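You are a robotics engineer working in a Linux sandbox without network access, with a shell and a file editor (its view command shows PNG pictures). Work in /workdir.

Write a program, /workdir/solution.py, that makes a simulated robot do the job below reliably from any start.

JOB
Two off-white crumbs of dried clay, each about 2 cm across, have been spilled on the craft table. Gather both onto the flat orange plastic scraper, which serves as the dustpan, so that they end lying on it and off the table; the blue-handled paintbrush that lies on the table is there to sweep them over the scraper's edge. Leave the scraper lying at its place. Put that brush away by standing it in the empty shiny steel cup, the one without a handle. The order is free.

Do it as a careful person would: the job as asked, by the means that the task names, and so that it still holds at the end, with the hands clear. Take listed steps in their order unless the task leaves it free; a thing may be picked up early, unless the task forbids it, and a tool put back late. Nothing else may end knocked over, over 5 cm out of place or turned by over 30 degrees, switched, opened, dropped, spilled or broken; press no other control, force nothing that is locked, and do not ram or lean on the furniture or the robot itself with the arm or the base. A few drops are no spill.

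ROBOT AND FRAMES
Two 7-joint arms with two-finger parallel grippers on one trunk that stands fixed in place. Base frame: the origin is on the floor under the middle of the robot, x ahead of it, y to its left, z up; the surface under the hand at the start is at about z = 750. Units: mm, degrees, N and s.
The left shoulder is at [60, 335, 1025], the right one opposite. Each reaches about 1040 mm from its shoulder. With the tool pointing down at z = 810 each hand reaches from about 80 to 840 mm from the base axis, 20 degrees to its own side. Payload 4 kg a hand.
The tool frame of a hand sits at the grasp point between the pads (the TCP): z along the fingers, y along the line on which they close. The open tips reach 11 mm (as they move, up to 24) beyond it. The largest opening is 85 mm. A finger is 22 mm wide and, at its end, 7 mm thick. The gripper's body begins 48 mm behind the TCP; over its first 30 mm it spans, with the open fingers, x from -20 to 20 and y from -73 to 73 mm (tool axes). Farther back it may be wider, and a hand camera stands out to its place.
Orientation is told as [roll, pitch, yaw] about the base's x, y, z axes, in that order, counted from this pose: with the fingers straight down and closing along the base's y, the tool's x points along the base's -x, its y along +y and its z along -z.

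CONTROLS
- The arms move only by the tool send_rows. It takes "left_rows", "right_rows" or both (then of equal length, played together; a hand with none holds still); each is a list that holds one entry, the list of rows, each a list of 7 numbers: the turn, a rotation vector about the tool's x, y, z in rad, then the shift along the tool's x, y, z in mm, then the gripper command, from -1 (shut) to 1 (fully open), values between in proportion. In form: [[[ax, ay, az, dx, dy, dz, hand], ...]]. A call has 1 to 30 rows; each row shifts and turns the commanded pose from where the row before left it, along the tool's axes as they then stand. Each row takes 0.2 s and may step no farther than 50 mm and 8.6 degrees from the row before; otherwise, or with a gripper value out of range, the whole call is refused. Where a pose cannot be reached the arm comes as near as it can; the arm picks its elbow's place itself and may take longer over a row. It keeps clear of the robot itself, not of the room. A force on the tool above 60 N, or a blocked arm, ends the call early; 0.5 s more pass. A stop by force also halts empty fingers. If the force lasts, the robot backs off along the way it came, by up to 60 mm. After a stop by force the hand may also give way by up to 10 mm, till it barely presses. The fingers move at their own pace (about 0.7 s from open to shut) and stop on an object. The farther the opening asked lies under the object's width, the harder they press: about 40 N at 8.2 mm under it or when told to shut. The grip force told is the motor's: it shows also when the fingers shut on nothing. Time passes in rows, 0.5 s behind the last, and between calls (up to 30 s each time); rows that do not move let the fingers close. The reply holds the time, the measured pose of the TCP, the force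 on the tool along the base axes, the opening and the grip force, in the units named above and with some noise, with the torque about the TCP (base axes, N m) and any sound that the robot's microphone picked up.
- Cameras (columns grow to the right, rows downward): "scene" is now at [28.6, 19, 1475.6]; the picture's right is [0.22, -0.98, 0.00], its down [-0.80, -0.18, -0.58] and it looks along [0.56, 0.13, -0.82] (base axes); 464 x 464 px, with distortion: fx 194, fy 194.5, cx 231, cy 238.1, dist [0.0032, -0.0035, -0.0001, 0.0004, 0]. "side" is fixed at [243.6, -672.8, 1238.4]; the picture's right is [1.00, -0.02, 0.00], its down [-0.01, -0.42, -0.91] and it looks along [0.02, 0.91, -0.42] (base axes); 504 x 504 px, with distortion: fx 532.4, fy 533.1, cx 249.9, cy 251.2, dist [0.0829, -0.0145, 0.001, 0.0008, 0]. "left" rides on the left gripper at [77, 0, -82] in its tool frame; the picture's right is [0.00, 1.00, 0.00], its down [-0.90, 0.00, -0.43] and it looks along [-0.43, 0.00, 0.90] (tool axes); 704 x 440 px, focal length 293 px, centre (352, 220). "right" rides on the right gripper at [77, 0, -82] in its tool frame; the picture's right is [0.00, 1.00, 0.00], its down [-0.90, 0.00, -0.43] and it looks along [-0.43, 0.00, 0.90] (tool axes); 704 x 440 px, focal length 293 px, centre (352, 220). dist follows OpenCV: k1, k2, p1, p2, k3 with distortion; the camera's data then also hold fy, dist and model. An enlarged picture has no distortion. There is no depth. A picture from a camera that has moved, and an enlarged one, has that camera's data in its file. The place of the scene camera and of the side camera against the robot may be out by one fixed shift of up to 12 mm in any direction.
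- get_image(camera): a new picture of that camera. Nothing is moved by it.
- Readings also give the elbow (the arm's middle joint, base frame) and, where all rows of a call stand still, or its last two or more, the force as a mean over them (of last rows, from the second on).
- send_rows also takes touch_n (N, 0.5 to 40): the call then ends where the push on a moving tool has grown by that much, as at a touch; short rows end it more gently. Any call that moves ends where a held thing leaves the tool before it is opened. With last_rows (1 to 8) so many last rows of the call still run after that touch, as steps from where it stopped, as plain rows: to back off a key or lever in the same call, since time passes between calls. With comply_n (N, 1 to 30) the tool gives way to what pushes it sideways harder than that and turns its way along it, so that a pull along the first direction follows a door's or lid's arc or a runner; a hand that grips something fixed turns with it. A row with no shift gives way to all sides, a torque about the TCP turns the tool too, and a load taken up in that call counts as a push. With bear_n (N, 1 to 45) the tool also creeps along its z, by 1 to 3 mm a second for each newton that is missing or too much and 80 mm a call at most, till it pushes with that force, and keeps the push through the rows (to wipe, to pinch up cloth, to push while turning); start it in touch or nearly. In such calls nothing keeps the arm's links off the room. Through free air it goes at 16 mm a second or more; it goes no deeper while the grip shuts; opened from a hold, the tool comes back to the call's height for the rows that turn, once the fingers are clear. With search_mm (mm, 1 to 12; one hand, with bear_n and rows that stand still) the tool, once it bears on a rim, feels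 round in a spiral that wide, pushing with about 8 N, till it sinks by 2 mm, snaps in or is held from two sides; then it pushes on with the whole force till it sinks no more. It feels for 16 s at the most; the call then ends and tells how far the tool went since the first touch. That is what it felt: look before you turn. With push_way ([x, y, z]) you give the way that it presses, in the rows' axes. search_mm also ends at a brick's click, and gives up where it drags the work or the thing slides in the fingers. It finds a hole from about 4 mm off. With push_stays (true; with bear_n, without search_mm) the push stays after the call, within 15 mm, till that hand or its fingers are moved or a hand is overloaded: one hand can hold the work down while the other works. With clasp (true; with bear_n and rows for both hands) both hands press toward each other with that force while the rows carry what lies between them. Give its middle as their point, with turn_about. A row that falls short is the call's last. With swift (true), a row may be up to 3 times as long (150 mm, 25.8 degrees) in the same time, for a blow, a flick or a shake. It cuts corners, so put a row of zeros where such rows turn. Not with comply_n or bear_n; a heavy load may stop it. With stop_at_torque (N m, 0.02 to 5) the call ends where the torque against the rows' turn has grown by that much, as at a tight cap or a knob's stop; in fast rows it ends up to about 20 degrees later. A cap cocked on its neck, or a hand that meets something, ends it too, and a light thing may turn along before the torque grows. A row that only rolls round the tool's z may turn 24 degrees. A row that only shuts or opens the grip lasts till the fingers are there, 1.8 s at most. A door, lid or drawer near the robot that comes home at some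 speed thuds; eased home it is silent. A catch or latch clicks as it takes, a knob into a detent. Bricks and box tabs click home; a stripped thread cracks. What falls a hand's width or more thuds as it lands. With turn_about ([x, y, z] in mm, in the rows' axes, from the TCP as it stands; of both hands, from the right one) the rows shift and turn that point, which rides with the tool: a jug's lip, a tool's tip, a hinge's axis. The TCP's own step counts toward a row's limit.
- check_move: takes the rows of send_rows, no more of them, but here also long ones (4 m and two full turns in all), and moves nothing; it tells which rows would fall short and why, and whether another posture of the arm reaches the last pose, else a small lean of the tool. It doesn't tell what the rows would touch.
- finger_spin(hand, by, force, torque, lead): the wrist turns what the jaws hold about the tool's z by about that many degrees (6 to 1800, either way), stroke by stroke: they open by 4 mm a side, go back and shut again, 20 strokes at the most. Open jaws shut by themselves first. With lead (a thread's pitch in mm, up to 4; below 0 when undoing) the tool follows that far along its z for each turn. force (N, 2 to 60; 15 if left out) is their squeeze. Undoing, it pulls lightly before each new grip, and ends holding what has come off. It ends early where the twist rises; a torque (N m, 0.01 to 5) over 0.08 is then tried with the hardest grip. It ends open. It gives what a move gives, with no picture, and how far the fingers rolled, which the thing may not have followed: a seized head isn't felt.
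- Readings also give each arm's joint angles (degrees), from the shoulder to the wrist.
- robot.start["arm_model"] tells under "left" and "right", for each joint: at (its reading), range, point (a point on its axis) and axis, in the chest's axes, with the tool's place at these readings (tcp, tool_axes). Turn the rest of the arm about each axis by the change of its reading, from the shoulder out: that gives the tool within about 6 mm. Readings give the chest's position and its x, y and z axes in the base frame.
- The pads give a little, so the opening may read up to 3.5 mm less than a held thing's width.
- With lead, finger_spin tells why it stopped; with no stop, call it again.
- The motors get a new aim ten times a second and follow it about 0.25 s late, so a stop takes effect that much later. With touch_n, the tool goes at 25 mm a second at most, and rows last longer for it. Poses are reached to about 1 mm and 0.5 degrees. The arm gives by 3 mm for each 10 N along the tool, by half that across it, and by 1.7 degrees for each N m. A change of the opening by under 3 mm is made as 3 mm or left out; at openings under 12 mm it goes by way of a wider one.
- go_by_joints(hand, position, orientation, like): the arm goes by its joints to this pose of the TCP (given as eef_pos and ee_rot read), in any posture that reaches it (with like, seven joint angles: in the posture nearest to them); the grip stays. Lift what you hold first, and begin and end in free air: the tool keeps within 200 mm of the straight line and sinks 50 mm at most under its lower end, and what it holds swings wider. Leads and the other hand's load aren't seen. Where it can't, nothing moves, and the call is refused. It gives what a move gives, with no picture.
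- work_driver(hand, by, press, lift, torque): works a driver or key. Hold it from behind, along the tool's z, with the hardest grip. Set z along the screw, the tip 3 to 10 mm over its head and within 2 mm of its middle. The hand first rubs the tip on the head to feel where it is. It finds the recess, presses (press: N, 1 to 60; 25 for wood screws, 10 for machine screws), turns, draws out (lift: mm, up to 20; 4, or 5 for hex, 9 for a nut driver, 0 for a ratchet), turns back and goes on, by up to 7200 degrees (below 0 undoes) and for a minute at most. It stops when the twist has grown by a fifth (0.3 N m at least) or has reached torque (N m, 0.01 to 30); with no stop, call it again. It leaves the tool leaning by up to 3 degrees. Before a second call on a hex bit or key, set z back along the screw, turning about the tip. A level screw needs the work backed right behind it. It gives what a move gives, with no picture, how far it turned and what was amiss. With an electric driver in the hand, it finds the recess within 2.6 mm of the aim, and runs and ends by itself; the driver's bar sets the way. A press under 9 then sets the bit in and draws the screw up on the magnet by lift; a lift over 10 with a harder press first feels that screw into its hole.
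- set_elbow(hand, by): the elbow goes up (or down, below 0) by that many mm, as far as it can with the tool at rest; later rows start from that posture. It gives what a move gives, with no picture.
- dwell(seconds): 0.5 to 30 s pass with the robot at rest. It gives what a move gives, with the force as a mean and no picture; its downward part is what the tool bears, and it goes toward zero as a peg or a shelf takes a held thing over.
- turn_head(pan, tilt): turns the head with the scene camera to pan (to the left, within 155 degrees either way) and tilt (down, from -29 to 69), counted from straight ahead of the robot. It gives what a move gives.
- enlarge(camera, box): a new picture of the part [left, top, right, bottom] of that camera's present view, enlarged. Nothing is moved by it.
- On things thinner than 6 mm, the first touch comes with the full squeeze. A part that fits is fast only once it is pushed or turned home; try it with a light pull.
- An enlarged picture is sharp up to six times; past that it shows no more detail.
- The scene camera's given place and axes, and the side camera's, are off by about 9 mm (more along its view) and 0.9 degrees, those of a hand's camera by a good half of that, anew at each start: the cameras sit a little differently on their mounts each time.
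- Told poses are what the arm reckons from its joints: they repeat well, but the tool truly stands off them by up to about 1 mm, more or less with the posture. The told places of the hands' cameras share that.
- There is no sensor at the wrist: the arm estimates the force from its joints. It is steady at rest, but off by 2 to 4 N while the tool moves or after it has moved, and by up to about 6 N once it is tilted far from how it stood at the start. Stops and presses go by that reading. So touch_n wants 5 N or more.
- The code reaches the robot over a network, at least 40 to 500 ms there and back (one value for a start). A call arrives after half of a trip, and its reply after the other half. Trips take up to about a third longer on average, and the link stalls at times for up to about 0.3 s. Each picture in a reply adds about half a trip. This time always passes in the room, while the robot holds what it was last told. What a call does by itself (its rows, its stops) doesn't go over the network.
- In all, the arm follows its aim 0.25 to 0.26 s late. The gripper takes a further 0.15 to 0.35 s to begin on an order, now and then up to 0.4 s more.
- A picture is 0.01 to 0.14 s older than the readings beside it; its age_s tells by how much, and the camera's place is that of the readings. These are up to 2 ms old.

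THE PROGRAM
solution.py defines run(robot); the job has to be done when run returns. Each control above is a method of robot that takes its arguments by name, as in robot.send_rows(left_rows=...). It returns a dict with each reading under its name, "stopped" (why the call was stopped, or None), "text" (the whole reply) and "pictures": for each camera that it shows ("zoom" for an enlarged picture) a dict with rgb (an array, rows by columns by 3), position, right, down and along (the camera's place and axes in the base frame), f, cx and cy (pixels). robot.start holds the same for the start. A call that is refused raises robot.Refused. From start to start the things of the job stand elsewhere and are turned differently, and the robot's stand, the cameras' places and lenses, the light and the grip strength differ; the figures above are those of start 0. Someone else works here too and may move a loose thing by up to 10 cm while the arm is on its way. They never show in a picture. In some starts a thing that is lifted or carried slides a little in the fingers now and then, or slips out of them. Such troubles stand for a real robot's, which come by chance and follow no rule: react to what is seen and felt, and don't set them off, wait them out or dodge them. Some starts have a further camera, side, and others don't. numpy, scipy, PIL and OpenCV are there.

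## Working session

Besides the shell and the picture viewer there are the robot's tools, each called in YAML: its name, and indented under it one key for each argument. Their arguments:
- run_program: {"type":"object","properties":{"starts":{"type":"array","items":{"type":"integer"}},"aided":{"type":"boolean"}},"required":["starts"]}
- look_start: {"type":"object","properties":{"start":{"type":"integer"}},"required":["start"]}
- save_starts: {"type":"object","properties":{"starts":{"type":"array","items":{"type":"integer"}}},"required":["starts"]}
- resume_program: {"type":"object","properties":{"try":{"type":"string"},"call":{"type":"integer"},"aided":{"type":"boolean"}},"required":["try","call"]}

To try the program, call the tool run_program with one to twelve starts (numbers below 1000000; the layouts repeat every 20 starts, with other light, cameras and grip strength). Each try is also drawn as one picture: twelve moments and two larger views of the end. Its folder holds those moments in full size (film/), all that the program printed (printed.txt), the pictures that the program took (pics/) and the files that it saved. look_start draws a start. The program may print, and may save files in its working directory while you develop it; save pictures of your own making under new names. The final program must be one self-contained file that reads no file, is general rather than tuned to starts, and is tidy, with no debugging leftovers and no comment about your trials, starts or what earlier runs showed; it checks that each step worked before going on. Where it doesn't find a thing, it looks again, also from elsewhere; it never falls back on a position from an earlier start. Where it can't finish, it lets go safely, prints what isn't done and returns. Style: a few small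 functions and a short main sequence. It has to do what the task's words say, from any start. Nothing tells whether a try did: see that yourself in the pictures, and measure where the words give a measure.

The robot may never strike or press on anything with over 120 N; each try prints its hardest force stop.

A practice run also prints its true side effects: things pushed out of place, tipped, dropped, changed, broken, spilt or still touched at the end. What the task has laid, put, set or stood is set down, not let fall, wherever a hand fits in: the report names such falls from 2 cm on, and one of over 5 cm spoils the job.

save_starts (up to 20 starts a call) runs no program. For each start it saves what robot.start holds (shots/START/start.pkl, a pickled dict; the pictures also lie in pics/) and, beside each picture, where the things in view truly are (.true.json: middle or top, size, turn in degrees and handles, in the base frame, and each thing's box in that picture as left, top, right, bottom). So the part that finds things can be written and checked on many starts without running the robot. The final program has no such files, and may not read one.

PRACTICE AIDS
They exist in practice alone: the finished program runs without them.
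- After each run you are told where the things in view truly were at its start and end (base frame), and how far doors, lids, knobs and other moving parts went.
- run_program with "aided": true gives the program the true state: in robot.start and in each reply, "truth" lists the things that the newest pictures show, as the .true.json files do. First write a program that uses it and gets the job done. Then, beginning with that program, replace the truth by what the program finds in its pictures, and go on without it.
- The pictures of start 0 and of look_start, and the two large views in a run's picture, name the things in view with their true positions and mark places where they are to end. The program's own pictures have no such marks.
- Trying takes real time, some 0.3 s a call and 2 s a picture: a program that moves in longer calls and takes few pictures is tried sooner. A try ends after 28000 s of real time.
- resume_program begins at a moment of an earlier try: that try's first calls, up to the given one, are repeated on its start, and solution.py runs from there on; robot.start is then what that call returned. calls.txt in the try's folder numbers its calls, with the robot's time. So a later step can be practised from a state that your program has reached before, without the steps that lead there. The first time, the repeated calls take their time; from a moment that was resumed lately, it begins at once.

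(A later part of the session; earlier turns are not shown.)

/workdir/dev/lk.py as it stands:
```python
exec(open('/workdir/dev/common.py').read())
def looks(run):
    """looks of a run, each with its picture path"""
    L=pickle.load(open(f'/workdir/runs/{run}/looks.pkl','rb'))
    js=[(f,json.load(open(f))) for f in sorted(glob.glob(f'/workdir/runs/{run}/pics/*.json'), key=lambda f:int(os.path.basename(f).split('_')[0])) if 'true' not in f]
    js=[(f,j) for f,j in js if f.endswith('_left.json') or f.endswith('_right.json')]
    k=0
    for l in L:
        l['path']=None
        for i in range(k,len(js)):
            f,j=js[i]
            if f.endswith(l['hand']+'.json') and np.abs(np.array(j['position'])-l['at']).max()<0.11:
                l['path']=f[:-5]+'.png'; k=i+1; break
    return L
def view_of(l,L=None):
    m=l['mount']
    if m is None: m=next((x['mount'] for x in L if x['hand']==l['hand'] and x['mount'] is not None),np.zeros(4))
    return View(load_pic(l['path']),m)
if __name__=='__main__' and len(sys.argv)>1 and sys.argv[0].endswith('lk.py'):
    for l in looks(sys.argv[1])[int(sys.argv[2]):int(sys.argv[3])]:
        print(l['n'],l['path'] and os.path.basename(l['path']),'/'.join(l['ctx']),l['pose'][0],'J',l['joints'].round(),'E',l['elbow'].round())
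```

View /workdir/runs/032_start311/film.png

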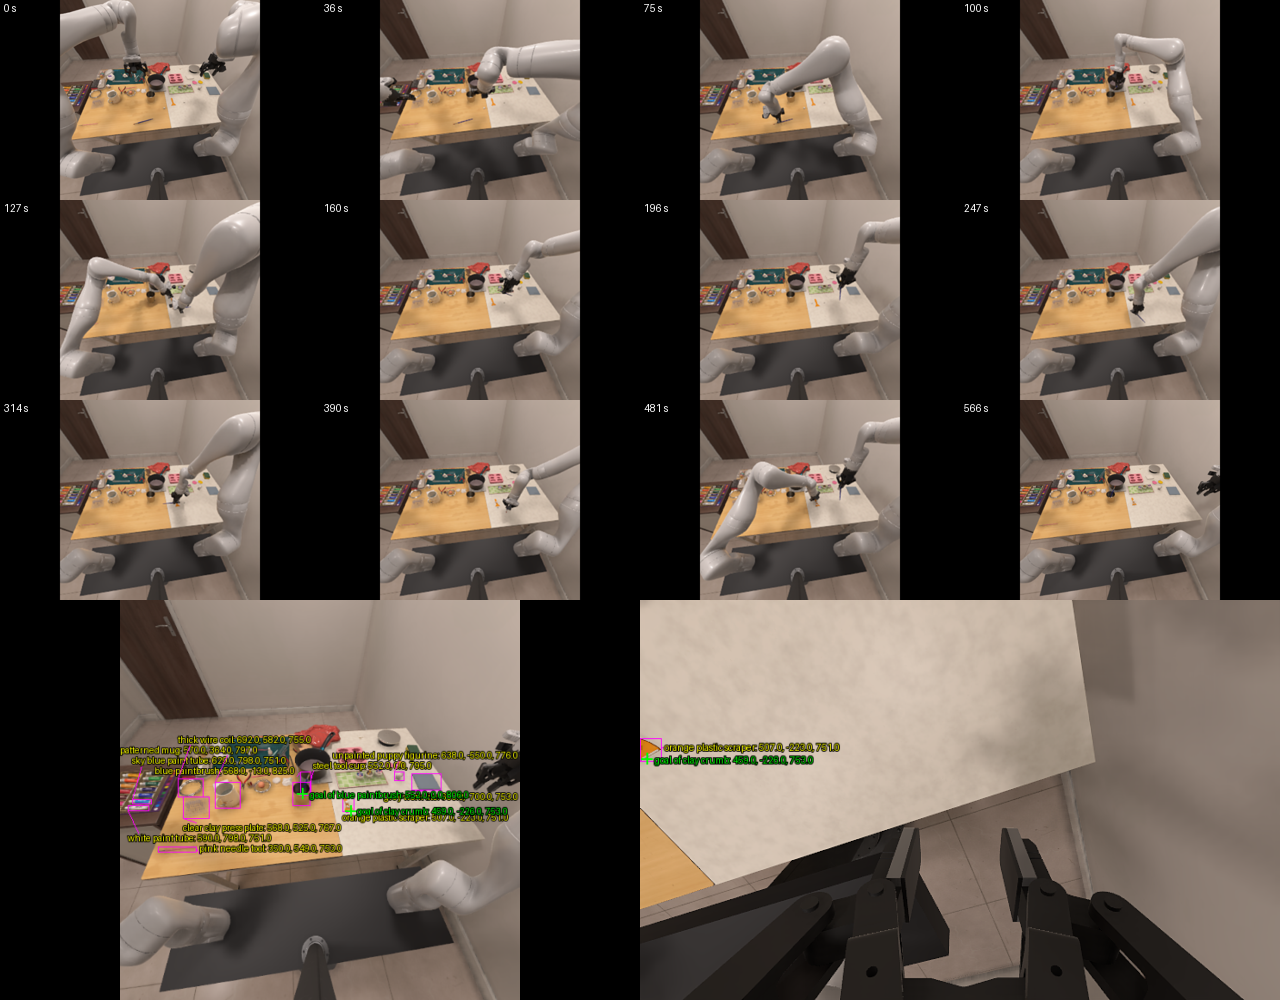

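```bash
cd /workdir && cut -c1-130 runs/032_start307/log.txt; ps aux | grep sim3 | head -3; cat dev/sim3.py | head -50
```

```text
 38 #13 survey True (-185,-160) (-296,-177)
 71 #28 pick_up l G63/0   m15,175
 82 #36 sweep l 385,-53>458,-144 s1 r0  (-81,-104) (-296,-177) m15,175
 96 #44 sweep l 462,-143>576,-179 s-1 r30  (-23,-5) (-292,-184) m15,175
127 #62 sweep_over_edge c144 l 574,-175>586,-214 s1 r-35  (15,-3) (-297,-175)
138 #69 lay_down l  
153 #83 pick_up l G63/0   m16,175
161 #91 sweep l 580,-216>589,-240 s1 r-30  (40,2) (-295,-178) m16,175
174 #99 sweep l 345,52>458,0 s1 r0  (40,2) (-221,-80) m16,175
183 #107 sweep l 457,0>530,-72 s1 r0  (40,2) (-137,-24) m16,175
193 #115 sweep l 529,-70>576,-178 s1 r-30  (39,2) (-27,0) m16,175
219 #133 sweep_over_edge c179 l 575,-174>584,-217 s1 r-35  (39,2) (7,-4)
222 #136 look_for [0, 1]  (43,2) (8,-4)
232 #143 lay_down l  
247 #157 pick_up l G63/0   m14,175
268 #171 stand_brush l True 
273 #175 end; elbow off 208
import os; os.environ['OMP_NUM_THREADS']=os.environ['OPENBLAS_NUM_THREADS']='1'
exec(open('/workdir/dev/sim.py').read())
from multiprocessing import Pool
SC=list(scenes().items())[:19]
def make(seed):
    r=np.random.default_rng(seed); sc=load_scene(SC[seed%19][1]); T=sc.table; F=T.front
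    def pt(x0,x1,y0,y1,z=TABLE): return np.array([F+r.uniform(x0,x1),r.uniform(y0,y1),z])
    while 1:
        cup=pt(225,330,0,320,CUP_TOP)
        if T.room(cup)>60: break
    while 1:
        h=r.uniform(0,360); S=Pose(pt(55,330,-410,150)-48*way(h),h); o=S.at(np.array([0,0,48,97]),np.array([24,-24,0,0]))
        if T.room(o).min()>18 and o[:,0].min()>F+12 and gap(o,cup).min()>70: break
    while 1:
        h=r.uniform(0,360); Bq=Pose(pt(50,345,-370,230)-87*way(h),h); o=Bq.at(np.linspace(0,175,15))
        if T.room(o).min()>14 and o[:,0].min()>F+6 and gap(o,cup).min()>62 and scraper_margin(S,o).max()<-25: break
    cr=[]
    while len(cr)<2:
        p=pt(12,340,-360,210,757)
        if T.room(p)>28 and gap(p,cup)>75 and scraper_margin(S,p)<-35 and gap(o,p).min()>28 and all(gap(p,c)>40 for c in cr): cr.append(p)
    return Scene(T,cup,S,Bq,cr)
def one(seed):
    sc=make(seed); ok,t=dry(sc,None,30)
    job=Job(FakeRobot)
    if not np.isfinite(min(sc.plan_stand(a)[0] for a in job.arms)): ok=False; t+=' NOSTAND'
    return seed,ok,t
if __name__=='__main__' and sys.argv[0].endswith('sim3.py'):
    seeds=range(int(sys.argv[1]),int(sys.argv[2])) if len(sys.argv)==3 and ',' not in sys.argv[1] else eval(sys.argv[1])
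    res=Pool(2).map(one,seeds,1)
    pickle.dump(res,open('/workdir/dev/sim3.pkl','wb'))
    print(sum(r[1] for r in res),len(res),'soft',sum('!' in r[2] for r in res),'slides',sum('<' in r[2] for r in res),'swaps',sum(r[2].count('[')>1 for r in res),'roll35',sum('35' in ''.join(x[-3:] for x in r[2].replace('.','E').split('E')) for r in res))
    for r in res:
        if not r[1]: print(*r)
```

```bash
cd /workdir && for r in 028 031 032; do echo $r $(for d in runs/${r}_*; do echo $(grep -c pick_up $d/log.txt)/$(grep -c sweep_over $d/log.txt); done); done; cat dev/show.sh; for s in 301 311; do sh dev/show.sh 032_start$s 110; done
```

```text
028 8/9 3/2 3/2 7/7 6/3 3/3 3/2 3/2 6/4 6/3 3/2 5/4
031 3/2 3/2 4/2 4/3 4/2 11/11 3/2 3/2 5/2 7/4 4/5 3/2
032 3/2 3/4 4/3 4/2 4/2 4/2 5/2 3/2 3/2 3/2 5/2 4/4
sed -E 's/ m[0-9]+,[0-9]+//; s/sweep_over_edge/EDGE/' runs/$1/log.txt | grep -v "lay_down\|pick_up" | cut -c1-${2:-170}
 40 #13 survey True (183,-52) (277,1)
 90 #36 sweep r 376,-63>372,-180 s1 r0  (68,-55) (278,1)
101 #44 sweep r 372,-180>360,-273 s1 r0  (-25,-47) (277,4)
114 #52 sweep r 358,-272>311,-265 s1 r-30  (-19,-2) (273,11)
120 #55 sweep r 310,-258>310,-308 s1 r-30  (-17,1) (279,0)
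127 #58 EDGE c334 r 311,-263>314,-228 s1 r-35  (-22,4) (271,4)
140 #66 sweep r 312,-260>316,-260 s-1 r-30  (-17,3) (273,2)
147 #69 EDGE c349 r 312,-257>317,-223 s-1 r0  (-17,1) (277,-0)
187 #87 EDGE c317 r 311,-261>313,-227 s1 r-35  (6,-1) (273,5)
229 #112 sweep r 320,-234>321,-197 s1 r30  (7,-3) (278,6)
237 #120 sweep r 320,-238>319,-204 s1 r30  (40,0) (277,5)
254 #128 sweep r 327,32>372,-72 s1 r0  (40,0) (174,-45)
265 #136 sweep r 371,-73>372,-180 s1 r0  (42,-2) (70,-52)
273 #139 sweep r 370,-180>360,-293 s-1 r30  (43,-1) (72,-48)
284 #147 sweep r 369,-175>364,-290 s-1 r30  (44,-1) (-36,-49)
297 #151 sweep r 366,-285>317,-268 s1 r-30  (44,-1) (-42,-55)
307 #159 sweep r 365,-285>311,-262 s1 r-30  (39,-2) (-26,2)
342 #174 shift_scraper c12 l [22.5 33.1]  (39,-2) (-51,24)
362 #184 sweep r 309,-266>335,-238 s1 r30  (41,-1) (-22,-1)
397 #202 EDGE c144 r 336,-236>338,-197 s-1 r0  (40,-1) (17,7)
428 #217 shift_scraper c12 l [-23.6 -26.9]  (40,-1) (17,7)
430 #220 look_for [0, 1]  (41,-1) (15,6)
504 #261 stand_brush r True 
511 #265 end; elbow off 191
 44 #13 survey True (-13,99) (18,-116)
 94 #34 sweep r 434,-116>431,-215 s-1 r0  (-9,95) (18,-116)
112 #45 sweep r 439,-119>431,-215 s-1 r0  (-26,6) (12,-110)
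150 #63 EDGE c226 r 433,-216>476,-219 s1 r-18  (28,15) (15,-107)
186 #78 shift_scraper c25 l [-18.  -35.7]  (49,43) (35,-79)
242 #109 sweep r 485,-206>392,-207 s-1 r0  (-46,51) (33,-74)
254 #117 sweep r 392,-208>419,-258 s1 r0  (-22,-2) (35,-75)
296 #135 EDGE c218 r 418,-258>456,-254 s1 r0  (14,0) (34,-73)
311 #143 sweep r 455,-256>484,-255 s-1 r0  (46,1) (33,-77)
330 #154 look_for [1]  (46,1) (-38,-34)
330 #154 sweep r 478,-328>404,-288 s-1 r0  (46,1) (-38,-34)
343 #162 sweep r 403,-292>418,-257 s-1 r0  (46,1) (-23,-2)
385 #180 EDGE c336 r 416,-257>456,-253 s1 r0  (44,0) (-11,5)
456 #219 EDGE c302 r 431,-253>459,-256 s1 r-18  (44,1) (17,4)
488 #234 shift_scraper c25 l [17.2 32.4]  (44,1) (17,4)
491 #237 look_for [0, 1]  (46,-1) (18,2)
557 #274 stand_brush r True 
566 #278 end; elbow off 144
```

```bash
cd /workdir; cp solution.py dev/good_032.py; cat dev/sim3.out
```

```text
(no output)
```

run_program:
  starts: [312,313,314,315,316,317,318,319,327,335,336,337]

```text
start 312: the program ran to its end; ended at 404 s after 288 calls; force stops 0; side effects: none; picture: runs/033_start312/film.png
truly, at the start (base frame, mm): blue paintbrush middle [506.0, -321.0, 754.0], turned -97.0 degrees; clay crumb middle [528.0, 182.0, 757.0], turned -56.0 degrees; orange plastic scraper middle [324.0, -356.0, 751.0], turned -122.0 degrees; clay crumb middle [311.0, -26.0, 756.0], turned -2.0 degrees; steel tool cup middle [607.0, 214.0, 795.0], turned 94.0 degrees; crumpled tissue middle [732.0, 126.0, 760.0]; peach clay ball middle [712.0, 261.0, 765.0]; white clay disc middle [748.0, 183.0, 754.0]; small wire coil middle [714.0, 258.0, 755.0], turned 90.0 degrees; patterned mug middle [620.0, 414.0, 797.0], turned 150.0 degrees
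truly, at the end (base frame, mm): blue paintbrush middle [615.0, 235.0, 825.0], turned 73.0 degrees; clay crumb middle [344.0, -332.0, 759.0], turned -69.0 degrees; orange plastic scraper middle [324.0, -357.0, 751.0], turned -122.0 degrees; clay crumb middle [324.0, -353.0, 758.0], turned -54.0 degrees; steel tool cup middle [607.0, 216.0, 795.0], turned 95.0 degrees; pink needle tool middle [400.0, 599.0, 753.0], turned 90.0 degrees; clear clay press plate middle [618.0, 575.0, 767.0], turned 98.0 degrees; grey work tile middle [650.0, -650.0, 753.0], turned 85.0 degrees; patterned mug middle [620.0, 414.0, 797.0], turned 150.0 degrees; unpainted puppy figurine middle [688.0, -500.0, 776.0], turned 100.0 degrees
truly, parts that move: long-nose pliers handle turns from 0 (shut) to 14 (open) degrees: -0 at the start, -0 to -0 on the way, -0 at the end

start 313: the program ran to its end; ended at 337 s after 182 calls; force stops 0; side effects: none; picture: runs/033_start313/film.png
truly, at the start (base frame, mm): blue paintbrush middle [520.0, 33.0, 754.0], turned 6.0 degrees; clay crumb middle [360.0, 139.0, 757.0], turned -133.0 degrees; orange plastic scraper middle [356.0, -123.0, 751.0], turned 114.0 degrees; clay crumb middle [441.0, -156.0, 756.0], turned 87.0 degrees; steel tool cup middle [546.0, 253.0, 795.0], turned -54.0 degrees; patterned mug middle [620.0, 414.0, 797.0], turned 150.0 degrees; peach clay ball middle [712.0, 261.0, 765.0]; yellow clay punch middle [722.0, 328.0, 763.0], turned 90.0 degrees; red clay punch middle [727.0, 317.0, 763.0], turned 90.0 degrees; small wire coil middle [714.0, 258.0, 755.0], turned 90.0 degrees; small clear box middle [725.0, 322.0, 759.0], turned 125.0 degrees
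truly, at the end (base frame, mm): blue paintbrush middle [543.0, 274.0, 825.0], turned 107.0 degrees; clay crumb middle [365.0, -157.0, 759.0], turned -168.0 degrees; orange plastic scraper middle [358.0, -123.0, 751.0], turned 114.0 degrees; clay crumb middle [358.0, -129.0, 758.0], turned -17.0 degrees; steel tool cup middle [546.0, 253.0, 795.0], turned -54.0 degrees; pink needle tool middle [400.0, 599.0, 753.0], turned 90.0 degrees; clear clay press plate middle [618.0, 575.0, 767.0], turned 98.0 degrees; grey work tile middle [650.0, -650.0, 753.0], turned 85.0 degrees; patterned mug middle [620.0, 414.0, 797.0], turned 150.0 degrees
truly, parts that move: long-nose pliers handle turns from 0 (shut) to 14 (open) degrees: -0 at the start, -0 to -0 on the way, -0 at the end

start 314: the program ran to its end; ended at 310 s after 185 calls; force stops 0; side effects: none; picture: runs/033_start314/film.png
truly, at the start (base frame, mm): blue paintbrush middle [345.0, 95.0, 754.0], turned 123.0 degrees; clay crumb middle [333.0, -60.0, 757.0], turned 142.0 degrees; orange plastic scraper middle [529.0, -231.0, 751.0], turned 88.0 degrees; clay crumb middle [531.0, -343.0, 756.0], turned -6.0 degrees; steel tool cup middle [582.0, 200.0, 795.0], turned 104.0 degrees
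truly, at the end (base frame, mm): blue paintbrush middle [602.0, 194.0, 825.0], turned -17.0 degrees; clay crumb middle [531.0, -267.0, 759.0], turned -95.0 degrees; orange plastic scraper middle [530.0, -231.0, 751.0], turned 88.0 degrees; clay crumb middle [529.0, -238.0, 758.0], turned -35.0 degrees; steel tool cup middle [582.0, 200.0, 795.0], turned 104.0 degrees; pink needle tool middle [400.0, 549.0, 753.0], turned 90.0 degrees; clear clay press plate middle [618.0, 525.0, 767.0], turned 98.0 degrees; grey work tile middle [650.0, -700.0, 753.0], turned 85.0 degrees; unpainted puppy figurine middle [688.0, -550.0, 776.0], turned 100.0 degrees; white paint tube middle [640.0, 798.0, 751.0], turned 85.0 degrees
truly, parts that move: long-nose pliers handle turns from 0 (shut) to 14 (open) degrees: -0 at the start, -0 to -0 on the way, -0 at the end; spray button slides from 0 (shut) to 4 (open) mm: -0 at the start, -0 to -0 on the way, -0 at the end

start 315: the program ran to its end; ended at 467 s after 272 calls; force stops 0; side effects: none; picture: runs/033_start315/film.png
truly, at the start (base frame, mm): blue paintbrush middle [567.0, 30.0, 754.0], turned 114.0 degrees; clay crumb middle [359.0, -43.0, 757.0], turned -152.0 degrees; orange plastic scraper middle [507.0, -402.0, 751.0], turned -70.0 degrees; clay crumb middle [328.0, -296.0, 756.0], turned 84.0 degrees; steel tool cup middle [570.0, 180.0, 795.0], turned 90.0 degrees; clay berry pot middle [663.0, -278.0, 775.0], turned 170.0 degrees; clay pebble pot middle [669.0, -334.0, 775.0], turned 130.0 degrees; checked drying tray middle [660.0, -290.0, 754.0], turned 90.0 degrees; clay flower pot middle [675.0, -390.0, 775.0], turned 90.0 degrees; unpainted puppy figurine middle [638.0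, -500.0, 776.0], turned 100.0 degrees
truly, at the end (base frame, mm): blue paintbrush middle [580.0, 198.0, 825.0], turned 63.0 degrees; clay crumb middle [502.0, -382.0, 761.0], turned 119.0 degrees; orange plastic scraper middle [509.0, -404.0, 751.0], turned -70.0 degrees; clay crumb middle [505.0, -396.0, 759.0], turned -16.0 degrees; steel tool cup middle [570.0, 180.0, 795.0], turned 90.0 degrees; pink needle tool middle [350.0, 599.0, 753.0], turned 90.0 degrees; clear clay press plate middle [568.0, 575.0, 767.0], turned 98.0 degrees; grey work tile middle [600.0, -650.0, 753.0], turned 85.0 degrees; patterned mug middle [570.0, 414.0, 797.0], turned 150.0 degrees; unpainted puppy figurine middle [638.0, -500.0, 776.0], turned 100.0 degrees; thick wire coil middle [692.0, 632.0, 755.0], turned 90.0 degrees
truly, parts that move: long-nose pliers handle turns from 0 (shut) to 14 (open) degrees: -0 at the start, -0 to -0 on the way, -0 at the end; round-nose pliers handle turns from 0 (shut) to 17 (open) degrees: -0 at the start, -0 to -0 on the way, -0 at the end; spray button slides from 0 (shut) to 4 (open) mm: -0 at the start, -0 to -0 on the way, -0 at the end

start 316: the program ran to its end; ended at 513 s after 332 calls; force stops 0; side effects: none; picture: runs/033_start316/film.png
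truly, at the start (base frame, mm): blue paintbrush middle [390.0, 1.0, 754.0], turned 105.0 degrees; clay crumb middle [553.0, -270.0, 757.0], turned -112.0 degrees; orange plastic scraper middle [559.0, -65.0, 751.0], turned 171.0 degrees; clay crumb middle [250.0, -142.0, 756.0], turned -167.0 degrees; steel tool cup middle [485.0, 56.0, 795.0], turned 56.0 degrees; peach clay ball middle [662.0, 211.0, 765.0]; patterned mug middle [570.0, 364.0, 797.0], turned 150.0 degrees; small wire coil middle [664.0, 208.0, 755.0], turned 90.0 degrees; crumpled tissue middle [682.0, 76.0, 760.0]; white clay disc middle [698.0, 133.0, 754.0]; red clay punch middle [677.0, 267.0, 763.0], turned 90.0 degrees; yellow clay punch middle [672.0, 278.0, 763.0], turned 90.0 degrees; small clear box middle [675.0, 272.0, 759.0], turned 125.0 degrees; short pink modelling tool middle [744.0, 212.0, 754.0], turned 96.0 degrees; long-nose pliers handle middle [724.0, 294.0, 755.0], turned to -0.0 degrees (shut 0.0, open 14.0)
truly, at the end (base frame, mm): blue paintbrush middle [474.0, 74.0, 825.0], turned 120.0 degrees; clay crumb middle [575.0, -68.0, 759.0], turned -94.0 degrees; orange plastic scraper middle [558.0, -65.0, 751.0], turned 171.0 degrees; clay crumb middle [597.0, -65.0, 758.0], turned 8.0 degrees; steel tool cup middle [485.0, 56.0, 795.0], turned 56.0 degrees; pink needle tool middle [350.0, 549.0, 753.0], turned 90.0 degrees; clear clay press plate middle [568.0, 525.0, 767.0], turned 98.0 degrees; grey work tile middle [600.0, -700.0, 753.0], turned 85.0 degrees; unpainted puppy figurine middle [638.0, -550.0, 776.0], turned 100.0 degrees; white paint tube middle [590.0, 798.0, 751.0], turned 85.0 degrees; sky blue paint tube middle [629.0, 798.0, 751.0], turned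 85.0 degrees; patterned mug middle [570.0, 364.0, 797.0], turned 150.0 degrees; thick wire coil middle [692.0, 582.0, 755.0], turned 90.0 degrees
truly, parts that move: long-nose pliers handle turns from 0 (shut) to 14 (open) degrees: -0 at the start, -0 to -0 on the way, -0 at the end

start 317: the program ran to its end; ended at 440 s after 251 calls; force stops 0; side effects: none; picture: runs/033_start317/film.png
truly, at the start (base frame, mm): blue paintbrush middle [312.0, -79.0, 754.0], turned -99.0 degrees; clay crumb middle [411.0, -24.0, 757.0], turned -151.0 degrees; orange plastic scraper middle [501.0, -48.0, 751.0], turned -7.0 degrees; clay crumb middle [271.0, -209.0, 756.0], turned 19.0 degrees; steel tool cup middle [460.0, 317.0, 795.0], turned -25.0 degrees; crumpled tissue middle [632.0, 176.0, 760.0]; peach clay ball middle [612.0, 311.0, 765.0]; white clay disc middle [648.0, 233.0, 754.0]; small wire coil middle [614.0, 308.0, 755.0], turned 90.0 degrees; black saucepan middle [755.0, -21.0, 817.0], turned -36.0 degrees; clay berry pot middle [613.0, -228.0, 775.0], turned 170.0 degrees; white tile middle [688.0, 22.0, 755.0], turned 93.0 degrees; red clay punch middle [627.0, 366.0, 763.0], turned 90.0 degrees; yellow clay punch middle [622.0, 378.0, 763.0], turned 90.0 degrees; clay pebble pot middle [619.0, -284.0, 775.0], turned 130.0 degrees; patterned mug middle [520.0, 464.0, 797.0], turned 150.0 degrees
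truly, at the end (base frame, mm): blue paintbrush middle [449.0, 349.0, 837.0], turned 104.0 degrees; clay crumb middle [498.0, -45.0, 759.0], turned -97.0 degrees; orange plastic scraper middle [504.0, -48.0, 751.0], turned -7.0 degrees; clay crumb middle [467.0, -45.0, 758.0], turned -159.0 degrees; steel tool cup middle [460.0, 319.0, 795.0], turned -24.0 degrees; pink needle tool middle [300.0, 649.0, 753.0], turned 90.0 degrees; clear clay press plate middle [518.0, 625.0, 767.0], turned 98.0 degrees; grey work tile middle [550.0, -600.0, 753.0], turned 85.0 degrees; patterned mug middle [520.0, 464.0, 797.0], turned 150.0 degrees; unpainted puppy figurine middle [588.0, -450.0, 776.0], turned 100.0 degrees; thick wire coil middle [642.0, 682.0, 755.0], turned 90.0 degrees; sealed white clay pack middle [631.0, 520.0, 757.0]; white paint tube middle [540.0, 898.0, 751.0], turned 85.0 degrees; sky blue paint tube middle [579.0, 898.0, 751.0], turned 85.0 degrees
truly, parts that move: long-nose pliers handle turns from 0 (shut) to 14 (open) degrees: -0 at the start, -0 to -0 on the way, -0 at the end

start 318: the program ran to its end; ended at 282 s after 175 calls; force stops 0; side effects: none; picture: runs/033_start318/film.png
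truly, at the start (base frame, mm): blue paintbrush middle [357.0, 92.0, 754.0], turned -163.0 degrees; clay crumb middle [620.0, -108.0, 757.0], turned 5.0 degrees; orange plastic scraper middle [387.0, -203.0, 751.0], turned 162.0 degrees; clay crumb middle [540.0, -106.0, 756.0], turned -59.0 degrees; steel tool cup middle [578.0, 94.0, 795.0], turned -171.0 degrees
truly, at the end (base frame, mm): blue paintbrush middle [596.0, 84.0, 825.0], turned -30.0 degrees; clay crumb middle [419.0, -219.0, 759.0], turned -155.0 degrees; orange plastic scraper middle [387.0, -204.0, 751.0], turned 162.0 degrees; clay crumb middle [395.0, -207.0, 758.0], turned -148.0 degrees; steel tool cup middle [578.0, 94.0, 795.0], turned -171.0 degrees; pink needle tool middle [400.0, 599.0, 753.0], turned 90.0 degrees; clear clay press plate middle [618.0, 575.0, 767.0], turned 98.0 degrees; grey work tile middle [650.0, -650.0, 753.0], turned 85.0 degrees; patterned mug middle [620.0, 413.0, 797.0], turned 150.0 degrees; unpainted puppy figurine middle [688.0, -500.0, 776.0], turned 100.0 degrees

start 319: the program ran to its end; ended at 377 s after 232 calls; force stops 0; side effects: none; picture: runs/033_start319/film.png
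truly, at the start (base frame, mm): blue paintbrush middle [359.0, 142.0, 754.0], turned 91.0 degrees; clay crumb middle [488.0, 199.0, 757.0], turned -147.0 degrees; orange plastic scraper middle [309.0, -187.0, 751.0], turned 123.0 degrees; clay crumb middle [261.0, 92.0, 756.0], turned 123.0 degrees; steel tool cup middle [549.0, 73.0, 795.0], turned 171.0 degrees; clay berry pot middle [663.0, -278.0, 775.0], turned 170.0 degrees; checked drying tray middle [660.0, -290.0, 754.0], turned 90.0 degrees; clay pebble pot middle [669.0, -334.0, 775.0], turned 130.0 degrees; black saucepan middle [805.0, -71.0, 817.0], turned -36.0 degrees; patterned mug middle [570.0, 414.0, 797.0], turned 150.0 degrees; white tile middle [738.0, -28.0, 755.0], turned 93.0 degrees
truly, at the end (base frame, mm): blue paintbrush middle [578.0, 58.0, 837.0], turned -30.0 degrees; clay crumb middle [326.0, -218.0, 759.0], turned -142.0 degrees; orange plastic scraper middle [310.0, -187.0, 751.0], turned 122.0 degrees; clay crumb middle [312.0, -191.0, 758.0], turned -42.0 degrees; steel tool cup middle [550.0, 73.0, 795.0], turned 159.0 degrees; pink needle tool middle [350.0, 599.0, 753.0], turned 90.0 degrees; clear clay press plate middle [568.0, 575.0, 767.0], turned 98.0 degrees; grey work tile middle [600.0, -650.0, 753.0], turned 85.0 degrees; patterned mug middle [570.0, 414.0, 797.0], turned 150.0 degrees; unpainted puppy figurine middle [638.0, -500.0, 776.0], turned 100.0 degrees; white paint tube middle [590.0, 848.0, 751.0], turned 85.0 degrees; thick wire coil middle [692.0, 632.0, 755.0], turned 90.0 degrees
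truly, parts that move: long-nose pliers handle turns from 0 (shut) to 14 (open) degrees: -0 at the start, -0 to -0 on the way, -0 at the end; spray button slides from 0 (shut) to 4 (open) mm: -0 at the start, -0 to -0 on the way, -0 at the end

start 327: the program ran to its end; ended at 407 s after 226 calls; force stops 0; side effects: none; picture: runs/033_start327/film.png
truly, at the start (base frame, mm): blue paintbrush middle [599.0, -56.0, 754.0], turned 59.0 degrees; clay crumb middle [385.0, -56.0, 757.0], turned -112.0 degrees; orange plastic scraper middle [591.0, -246.0, 751.0], turned -78.0 degrees; clay crumb middle [346.0, 53.0, 756.0], turned -60.0 degrees; steel tool cup middle [555.0, 167.0, 795.0], turned 133.0 degrees; patterned mug middle [620.0, 413.0, 797.0], turned 150.0 degrees; peach clay ball middle [712.0, 260.0, 765.0]; crumpled tissue middle [732.0, 126.0, 760.0]; small wire coil middle [714.0, 258.0, 755.0], turned 90.0 degrees; white clay disc middle [748.0, 183.0, 754.0]; red clay punch middle [728.0, 316.0, 763.0], turned 90.0 degrees; yellow clay punch middle [723.0, 328.0, 763.0], turned 90.0 degrees; small clear box middle [725.0, 322.0, 759.0], turned 125.0 degrees
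truly, at the end (base frame, mm): blue paintbrush middle [570.0, 195.0, 837.0], turned 61.0 degrees; clay crumb middle [589.0, -236.0, 759.0], turned 147.0 degrees; orange plastic scraper middle [589.0, -246.0, 751.0], turned -78.0 degrees; clay crumb middle [579.0, -216.0, 758.0], turned 135.0 degrees; steel tool cup middle [555.0, 167.0, 795.0], turned 133.0 degrees; pink needle tool middle [400.0, 599.0, 753.0], turned 90.0 degrees; clear clay press plate middle [618.0, 575.0, 767.0], turned 98.0 degrees; grey work tile middle [650.0, -650.0, 753.0], turned 85.0 degrees; patterned mug middle [620.0, 413.0, 797.0], turned 150.0 degrees; unpainted puppy figurine middle [688.0, -500.0, 776.0], turned 100.0 degrees
truly, parts that move: long-nose pliers handle turns from 0 (shut) to 14 (open) degrees: -0 at the start, -0 to -0 on the way, -0 at the end; spray button slides from 0 (shut) to 4 (open) mm: -0 at the start, -0 to -0 on the way, -0 at the end

start 335: the program ran to its end; ended at 357 s after 191 calls; force stops 0; side effects: none; picture: runs/033_start335/film.png
truly, at the start (base frame, mm): blue paintbrush middle [567.0, 30.0, 754.0], turned 114.0 degrees; clay crumb middle [359.0, -43.0, 757.0], turned -152.0 degrees; orange plastic scraper middle [507.0, -402.0, 751.0], turned -70.0 degrees; clay crumb middle [328.0, -296.0, 756.0], turned 84.0 degrees; steel tool cup middle [570.0, 180.0, 795.0], turned 90.0 degrees; clay berry pot middle [663.0, -278.0, 775.0], turned 170.0 degrees; clay pebble pot middle [669.0, -334.0, 775.0], turned 130.0 degrees; clay flower pot middle [675.0, -390.0, 775.0], turned 90.0 degrees; checked drying tray middle [660.0, -290.0, 754.0], turned 90.0 degrees; unpainted puppy figurine middle [638.0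, -500.0, 776.0], turned 100.0 degrees; crumpled tissue middle [682.0, 126.0, 760.0]; peach clay ball middle [662.0, 261.0, 765.0]; white clay disc middle [698.0, 183.0, 754.0]; small wire coil middle [664.0, 258.0, 755.0], turned 90.0 degrees
truly, at the end (base frame, mm): blue paintbrush middle [590.0, 175.0, 825.0], turned -14.0 degrees; clay crumb middle [490.0, -376.0, 759.0], turned 132.0 degrees; orange plastic scraper middle [508.0, -404.0, 751.0], turned -70.0 degrees; clay crumb middle [507.0, -400.0, 758.0], turned -28.0 degrees; steel tool cup middle [570.0, 180.0, 795.0], turned 90.0 degrees; pink needle tool middle [350.0, 599.0, 753.0], turned 90.0 degrees; clear clay press plate middle [568.0, 575.0, 767.0], turned 98.0 degrees; grey work tile middle [600.0, -650.0, 753.0], turned 85.0 degrees; patterned mug middle [570.0, 414.0, 797.0], turned 150.0 degrees; unpainted puppy figurine middle [638.0, -500.0, 776.0], turned 100.0 degrees; white paint tube middle [590.0, 848.0, 751.0], turned 85.0 degrees; thick wire coil middle [692.0, 632.0, 755.0], turned 90.0 degrees
truly, parts that move: long-nose pliers handle turns from 0 (shut) to 14 (open) degrees: -0 at the start, -0 to -0 on the way, -0 at the end; round-nose pliers handle turns from 0 (shut) to 17 (open) degrees: -0 at the start, -0 to -0 on the way, -0 at the end; spray button slides from 0 (shut) to 4 (open) mm: -0 at the start, -0 to -0 on the way, -0 at the end

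start 336: the program ran to its end; ended at 428 s after 295 calls; force stops 0; side effects: none; picture: runs/033_start336/film.png
truly, at the start (base frame, mm): blue paintbrush middle [390.0, 1.0, 754.0], turned 105.0 degrees; clay crumb middle [553.0, -270.0, 757.0], turned -112.0 degrees; orange plastic scraper middle [559.0, -65.0, 751.0], turned 171.0 degrees; clay crumb middle [250.0, -142.0, 756.0], turned -167.0 degrees; steel tool cup middle [485.0, 56.0, 795.0], turned 56.0 degrees; crumpled tissue middle [682.0, 76.0, 760.0]; peach clay ball middle [662.0, 211.0, 765.0]; white clay disc middle [698.0, 133.0, 754.0]; small wire coil middle [664.0, 208.0, 755.0], turned 90.0 degrees; black saucepan middle [805.0, -121.0, 817.0], turned -36.0 degrees; spray button middle [849.0, 159.0, 849.0], slid to -0.0 (shut 0.0, open 4.0); red clay punch middle [677.0, 267.0, 763.0], turned 90.0 degrees; yellow clay punch middle [672.0, 278.0, 763.0], turned 90.0 degrees; spray head middle [849.0, 159.0, 798.0], turned 90.0 degrees; small clear box middle [675.0, 272.0, 759.0], turned 125.0 degrees; white tile middle [738.0, -78.0, 755.0], turned 93.0 degrees
truly, at the end (base frame, mm): blue paintbrush middle [468.0, 83.0, 837.0], turned 119.0 degrees; clay crumb middle [559.0, -64.0, 759.0], turned -87.0 degrees; orange plastic scraper middle [557.0, -65.0, 751.0], turned 171.0 degrees; clay crumb middle [592.0, -75.0, 758.0], turned -89.0 degrees; steel tool cup middle [485.0, 56.0, 795.0], turned 56.0 degrees; pink needle tool middle [350.0, 549.0, 753.0], turned 90.0 degrees; clear clay press plate middle [568.0, 525.0, 767.0], turned 98.0 degrees; grey work tile middle [600.0, -700.0, 753.0], turned 85.0 degrees; unpainted puppy figurine middle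 [638.0, -550.0, 776.0], turned 100.0 degrees; white paint tube middle [590.0, 798.0, 751.0], turned 85.0 degrees; sky blue paint tube middle [629.0, 798.0, 751.0], turned 85.0 degrees; patterned mug middle [570.0, 364.0, 797.0], turned 150.0 degrees; thick wire coil middle [692.0, 582.0, 755.0], turned 90.0 degrees
truly, parts that move: spray button slides from 0 (shut) to 4 (open) mm: -0 at the start, -0 to -0 on the way, -0 at the end; long-nose pliers handle turns from 0 (shut) to 14 (open) degrees: -0 at the start, -0 to -0 on the way, -0 at the end

start 337: the program ran to its end; ended at 401 s after 229 calls; force stops 0; side effects: none; picture: runs/033_start337/film.png
truly, at the start (base frame, mm): blue paintbrush middle [312.0, -79.0, 754.0], turned -99.0 degrees; clay crumb middle [411.0, -24.0, 757.0], turned -151.0 degrees; orange plastic scraper middle [501.0, -49.0, 751.0], turned -7.0 degrees; clay crumb middle [271.0, -209.0, 756.0], turned 19.0 degrees; steel tool cup middle [460.0, 317.0, 795.0], turned -25.0 degrees; crumpled tissue middle [632.0, 176.0, 760.0]; peach clay ball middle [612.0, 310.0, 765.0]; white clay disc middle [648.0, 233.0, 754.0]; small wire coil middle [614.0, 308.0, 755.0], turned 90.0 degrees; black saucepan middle [755.0, -21.0, 817.0], turned -36.0 degrees; white tile middle [688.0, 22.0, 755.0], turned 93.0 degrees; red clay punch middle [628.0, 366.0, 763.0], turned 90.0 degrees; yellow clay punch middle [623.0, 378.0, 763.0], turned 90.0 degrees; small clear box middle [625.0, 372.0, 759.0], turned 125.0 degrees; patterned mug middle [520.0, 463.0, 797.0], turned 150.0 degrees; short pink modelling tool middle [694.0, 312.0, 754.0], turned 96.0 degrees
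truly, at the end (base frame, mm): blue paintbrush middle [456.0, 338.0, 825.0], turned 107.0 degrees; clay crumb middle [490.0, -51.0, 759.0], turned -116.0 degrees; orange plastic scraper middle [504.0, -54.0, 751.0], turned -6.0 degrees; clay crumb middle [466.0, -54.0, 758.0], turned -164.0 degrees; steel tool cup middle [460.0, 317.0, 795.0], turned -26.0 degrees; pink needle tool middle [300.0, 649.0, 753.0], turned 90.0 degrees; clear clay press plate middle [518.0, 625.0, 767.0], turned 98.0 degrees; grey work tile middle [550.0, -600.0, 753.0], turned 85.0 degrees; patterned mug middle [520.0, 463.0, 797.0], turned 150.0 degrees; unpainted puppy figurine middle [588.0, -450.0, 776.0], turned 100.0 degrees; thick wire coil middle [642.0, 682.0, 755.0], turned 90.0 degrees; sealed white clay pack middle [632.0, 519.0, 757.0]; white paint tube middle [540.0, 898.0, 751.0], turned 85.0 degrees; sky blue paint tube middle [579.0, 898.0, 751.0], turned 85.0 degrees
truly, parts that move: long-nose pliers handle turns from 0 (shut) to 14 (open) degrees: -0 at the start, -0 to -0 on the way, -0 at the end
```

```bash
cd /workdir; cat dev/sim3.out | cut -c1-150; grep -H '!!\|STOP\|SOUND\|touch' runs/033_*/log.txt | cut -c6-170; cut -c1-120 runs/033_start319/log.txt; cat dev/lm.py; tail -22 runs/033_start319/calls.txt | cut -c1-150
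```

```text
187 190 soft 0 slides 50 swaps 4 roll35 33
207 False 2.1s <l 12,-37>no hand can take the
324 False 67.9s (r 63/0)[r]..E94/18.there is no clear wa
374 False 2.3s <l -6,69>no hand can take the
033_start316/log.txt: 99 #40 pick_up r G115/0 !! the right arm was stopped: it fell short
033_start316/log.txt:170 #77 find_cup !! the cup is not where it was
033_start316/log.txt:170 #77 lay_down r !! the cup is not where it was
 39 #13 survey True (272,-361) (304,-112)
 73 #28 pick_up r G63/0   m13,175
 83 #36 sweep r 261,89>334,0 s1 r0  (272,-361) (191,-126) m13,175
 93 #44 sweep r 334,1>370,-108 s1 r0  (272,-361) (80,-96) m13,175
102 #52 sweep r 369,-108>386,-223 s1 r0  (267,-363) (-27,-47) m13,175
112 #60 sweep r 388,-222>347,-244 s1 r0  (268,-361) (-28,0) m13,175
120 #65    CHK left hand : row 11, 12 (row 11: the arm would meet the robot's body; short by 40.0 mm and 4.0 degrees; an
150 #80 sweep_over_edge c94 r 348,-248>324,-211 s1 r-18  (272,-355) (11,-6)
160 #87 lay_down r  
174 #101 pick_up r G63/0   m13,175
180 #104 sweep r 334,-210>311,-185 s-1 r0  (276,-358) (11,-5) m13,175
188 #112 sweep r 332,-216>310,-190 s-1 r0  (275,-358) (45,-0) m13,175
206 #123 sweep r 489,196>406,216 s-1 r-30  (336,-300) (45,-0) m13,175
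220 #131 sweep r 406,216>406,108 s1 r0  (245,-240) (45,-0) m13,175
230 #139 sweep r 405,107>406,0 s1 r0  (153,-185) (45,-0) m13,175
243 #150 sweep r 409,0>406,-108 s1 r0  (61,-125) (45,-0) m13,175
259 #161 look_for [0]  (-26,-48) (45,-0) m13,175
259 #161 sweep r 407,-109>389,-224 s-1 r0  (-26,-48) (45,-0) m13,175
274 #169 sweep r 392,-222>349,-244 s1 r0  (-26,0) (45,-1) m13,175
280 #174    CHK left hand : row 11, 12 (row 11: the arm would meet the robot's body; short by 39.0 mm and 4.0 degrees; a
310 #189 sweep_over_edge c94 r 346,-246>323,-210 s1 r-18  (14,2) (43,-0)
321 #193 look_for [0, 1]  (13,3) (44,-1)
331 #200 lay_down r  
346 #214 pick_up r G63/0   m13,175
369 #228 stand_brush r True 
377 #232 end; elbow off 210
exec(open('/workdir/dev/common.py').read()); _a=sys.argv; sys.argv=['x']; exec(open('/workdir/dev/lk.py').read())
L=looks(_a[1]); S=[l for l in L if int(_a[2])<=l['n']<=int(_a[3]) and (len(_a)<5 or not any(c in l['ctx'] for c in ('pick_up','lay_down','find_cup','survey')))]
out=[]
for l in S[:16]:
    im=cv2.imread(l['path']); v=view_of(l,L)
    for c in l['crumbs'] or []: u=v.pixel(at_height(c,757.)).astype(int); cv2.circle(im,(int(u[0]),int(u[1])),24,(0,200,0),1)
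    im=cv2.resize(im[:360,110:594],None,fx=.62,fy=.62,interpolation=cv2.INTER_AREA); cv2.putText(im,'#%d %s %s'%(l['n'],l['hand'][0],l['ctx'][-1]),(3,12),0,.45,(255,0,0),1); out.append(im)
while len(out)%4: out.append(out[0]*0)
cv2.imwrite('/workdir/dev/m1.png',np.vstack([np.hstack(out[i:i+4]) for i in range(0,len(out),4)]))
211 343.4 s send_rows
212 344.9 s send_rows
213 346.2 s send_rows
214 346.4 s get_image
215 346.7 s check_move
216 349.3 s send_rows
217 349.5 s get_image
218 349.9 s check_move
219 354.4 s send_rows
220 354.6 s check_move
221 356.9 s send_rows
222 357.1 s get_image
223 359.7 s send_rows
224 361.8 s send_rows
225 363.3 s send_rows
226 365.0 s send_rows
227 366.7 s send_rows
228 369.1 s send_rows
229 369.3 s check_move
230 370.4 s send_rows
231 370.6 s get_image
232 377.2 s go_by_joints
```

```bash
cd /workdir && cat > solution.py <<'E'
def run(robot):
    for t in robot.get_image(camera="scene")["truth"] + robot.start["truth"]:
        if "cup" in t["name"]: print(t)
E
sh dev/show.sh 033_start316 130 | head -14; python dev/lm.py 033_start316 36 80; python - <<'E'
from PIL import Image
print(Image.open('/workdir/dev/m1.png').size)
E
```

```text
 36 #13 survey True (22,203) (340,124)
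 83 #32 shift_scraper c12 l [-69.1  11. ]  (-45,202) (273,123)
124 #54 survey True (-46,203) (271,123)
170 #77 find_cup !! the cup is not where it was
200 #91 survey True (-46,203) (271,125)
248 #121 sweep r 553,-271>480,-216 s-1 r-30  (37,160) (271,125)
259 #129 sweep r 477,-215>492,-189 s-1 r0  (26,133) (271,125)
272 #140 sweep r 493,-191>552,-108 s-1 r0  (-21,42) (268,129)
283 #151 sweep r 552,-108>560,-67 s-1 r0  (-22,1) (271,126)
319 #173 EDGE c173 r 561,-67>522,-60 s-1 r0  (18,2) (272,124)
351 #205 sweep r 522,-62>499,-57 s-1 r0  (43,-1) (272,126)
362 #213 sweep r 252,-144>336,-144 s1 r30  (43,-1) (190,113)
371 #221 sweep r 335,-145>444,-108 s1 r0  (39,-2) (87,62)
376 #227 look_for [1]  (39,-2) (87,63)
(1200, 669)
```

resume_program:
  try: "033_start319"
  call: 222
  aided: true

```text
start 319: the program ran to its end; ended at 358 s after 1 calls; force stops 0; side effects: blue brush is still touched; picture: runs/034_start319/film.png
truly, at the start (base frame, mm): blue paintbrush middle [359.0, 142.0, 754.0], turned 91.0 degrees; clay crumb middle [488.0, 199.0, 757.0], turned -147.0 degrees; orange plastic scraper middle [309.0, -187.0, 751.0], turned 123.0 degrees; clay crumb middle [261.0, 92.0, 756.0], turned 123.0 degrees; steel tool cup middle [549.0, 73.0, 795.0], turned 171.0 degrees; clay berry pot middle [663.0, -278.0, 775.0], turned 170.0 degrees; checked drying tray middle [660.0, -290.0, 754.0], turned 90.0 degrees; clay pebble pot middle [669.0, -334.0, 775.0], turned 130.0 degrees; black saucepan middle [805.0, -71.0, 817.0], turned -36.0 degrees; patterned mug middle [570.0, 414.0, 797.0], turned 150.0 degrees; white tile middle [738.0, -28.0, 755.0], turned 93.0 degrees
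truly, at the end (base frame, mm): blue paintbrush middle [568.0, 64.0, 951.0], turned -30.0 degrees; clay crumb middle [326.0, -218.0, 759.0], turned -142.0 degrees; orange plastic scraper middle [310.0, -187.0, 751.0], turned 122.0 degrees; clay crumb middle [312.0, -191.0, 758.0], turned -42.0 degrees; steel tool cup middle [549.0, 73.0, 795.0], turned 160.0 degrees; crumpled tissue middle [682.0, 126.0, 760.0]; pink needle tool middle [350.0, 599.0, 753.0], turned 90.0 degrees; white clay disc middle [698.0, 183.0, 754.0]; black saucepan middle [805.0, -71.0, 817.0], turned -36.0 degrees; white tile middle [738.0, -28.0, 755.0], turned 93.0 degrees; peach clay ball middle [662.0, 261.0, 765.0]; small wire coil middle [664.0, 258.0, 755.0], turned 90.0 degrees; orange paintbrush middle [808.0, 121.0, 755.0], turned -168.0 degrees; spray button middle [849.0, 209.0, 849.0], slid to -0.0 (shut 0.0, open 4.0); red clay punch middle [677.0, 317.0, 763.0], turned 90.0 degrees; short pink modelling tool middle [744.0, 262.0, 754.0], turned 96.0 degrees
truly, parts that move: long-nose pliers handle turns from 0 (shut) to 14 (open) degrees: -0 at the start, -0 to -0 on the way, -0 at the end; spray button slides from 0 (shut) to 4 (open) mm: -0 at the start, -0 to -0 on the way, -0 at the end
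{'name': 'steel tool cup', 'centre': [549.0, 73.0, 795.0], 'size': [82.0, 80.0, 90.0], 'yaw': 160.0, 'tilt': 0, 'foot_top_z': [750.0, 840.0]}
{'name': 'steel tool cup', 'centre': [549.0, 73.0, 795.0], 'size': [82.0, 80.0, 90.0], 'yaw': 160.0, 'tilt': 0, 'foot_top_z': [750.0, 840.0]}
```

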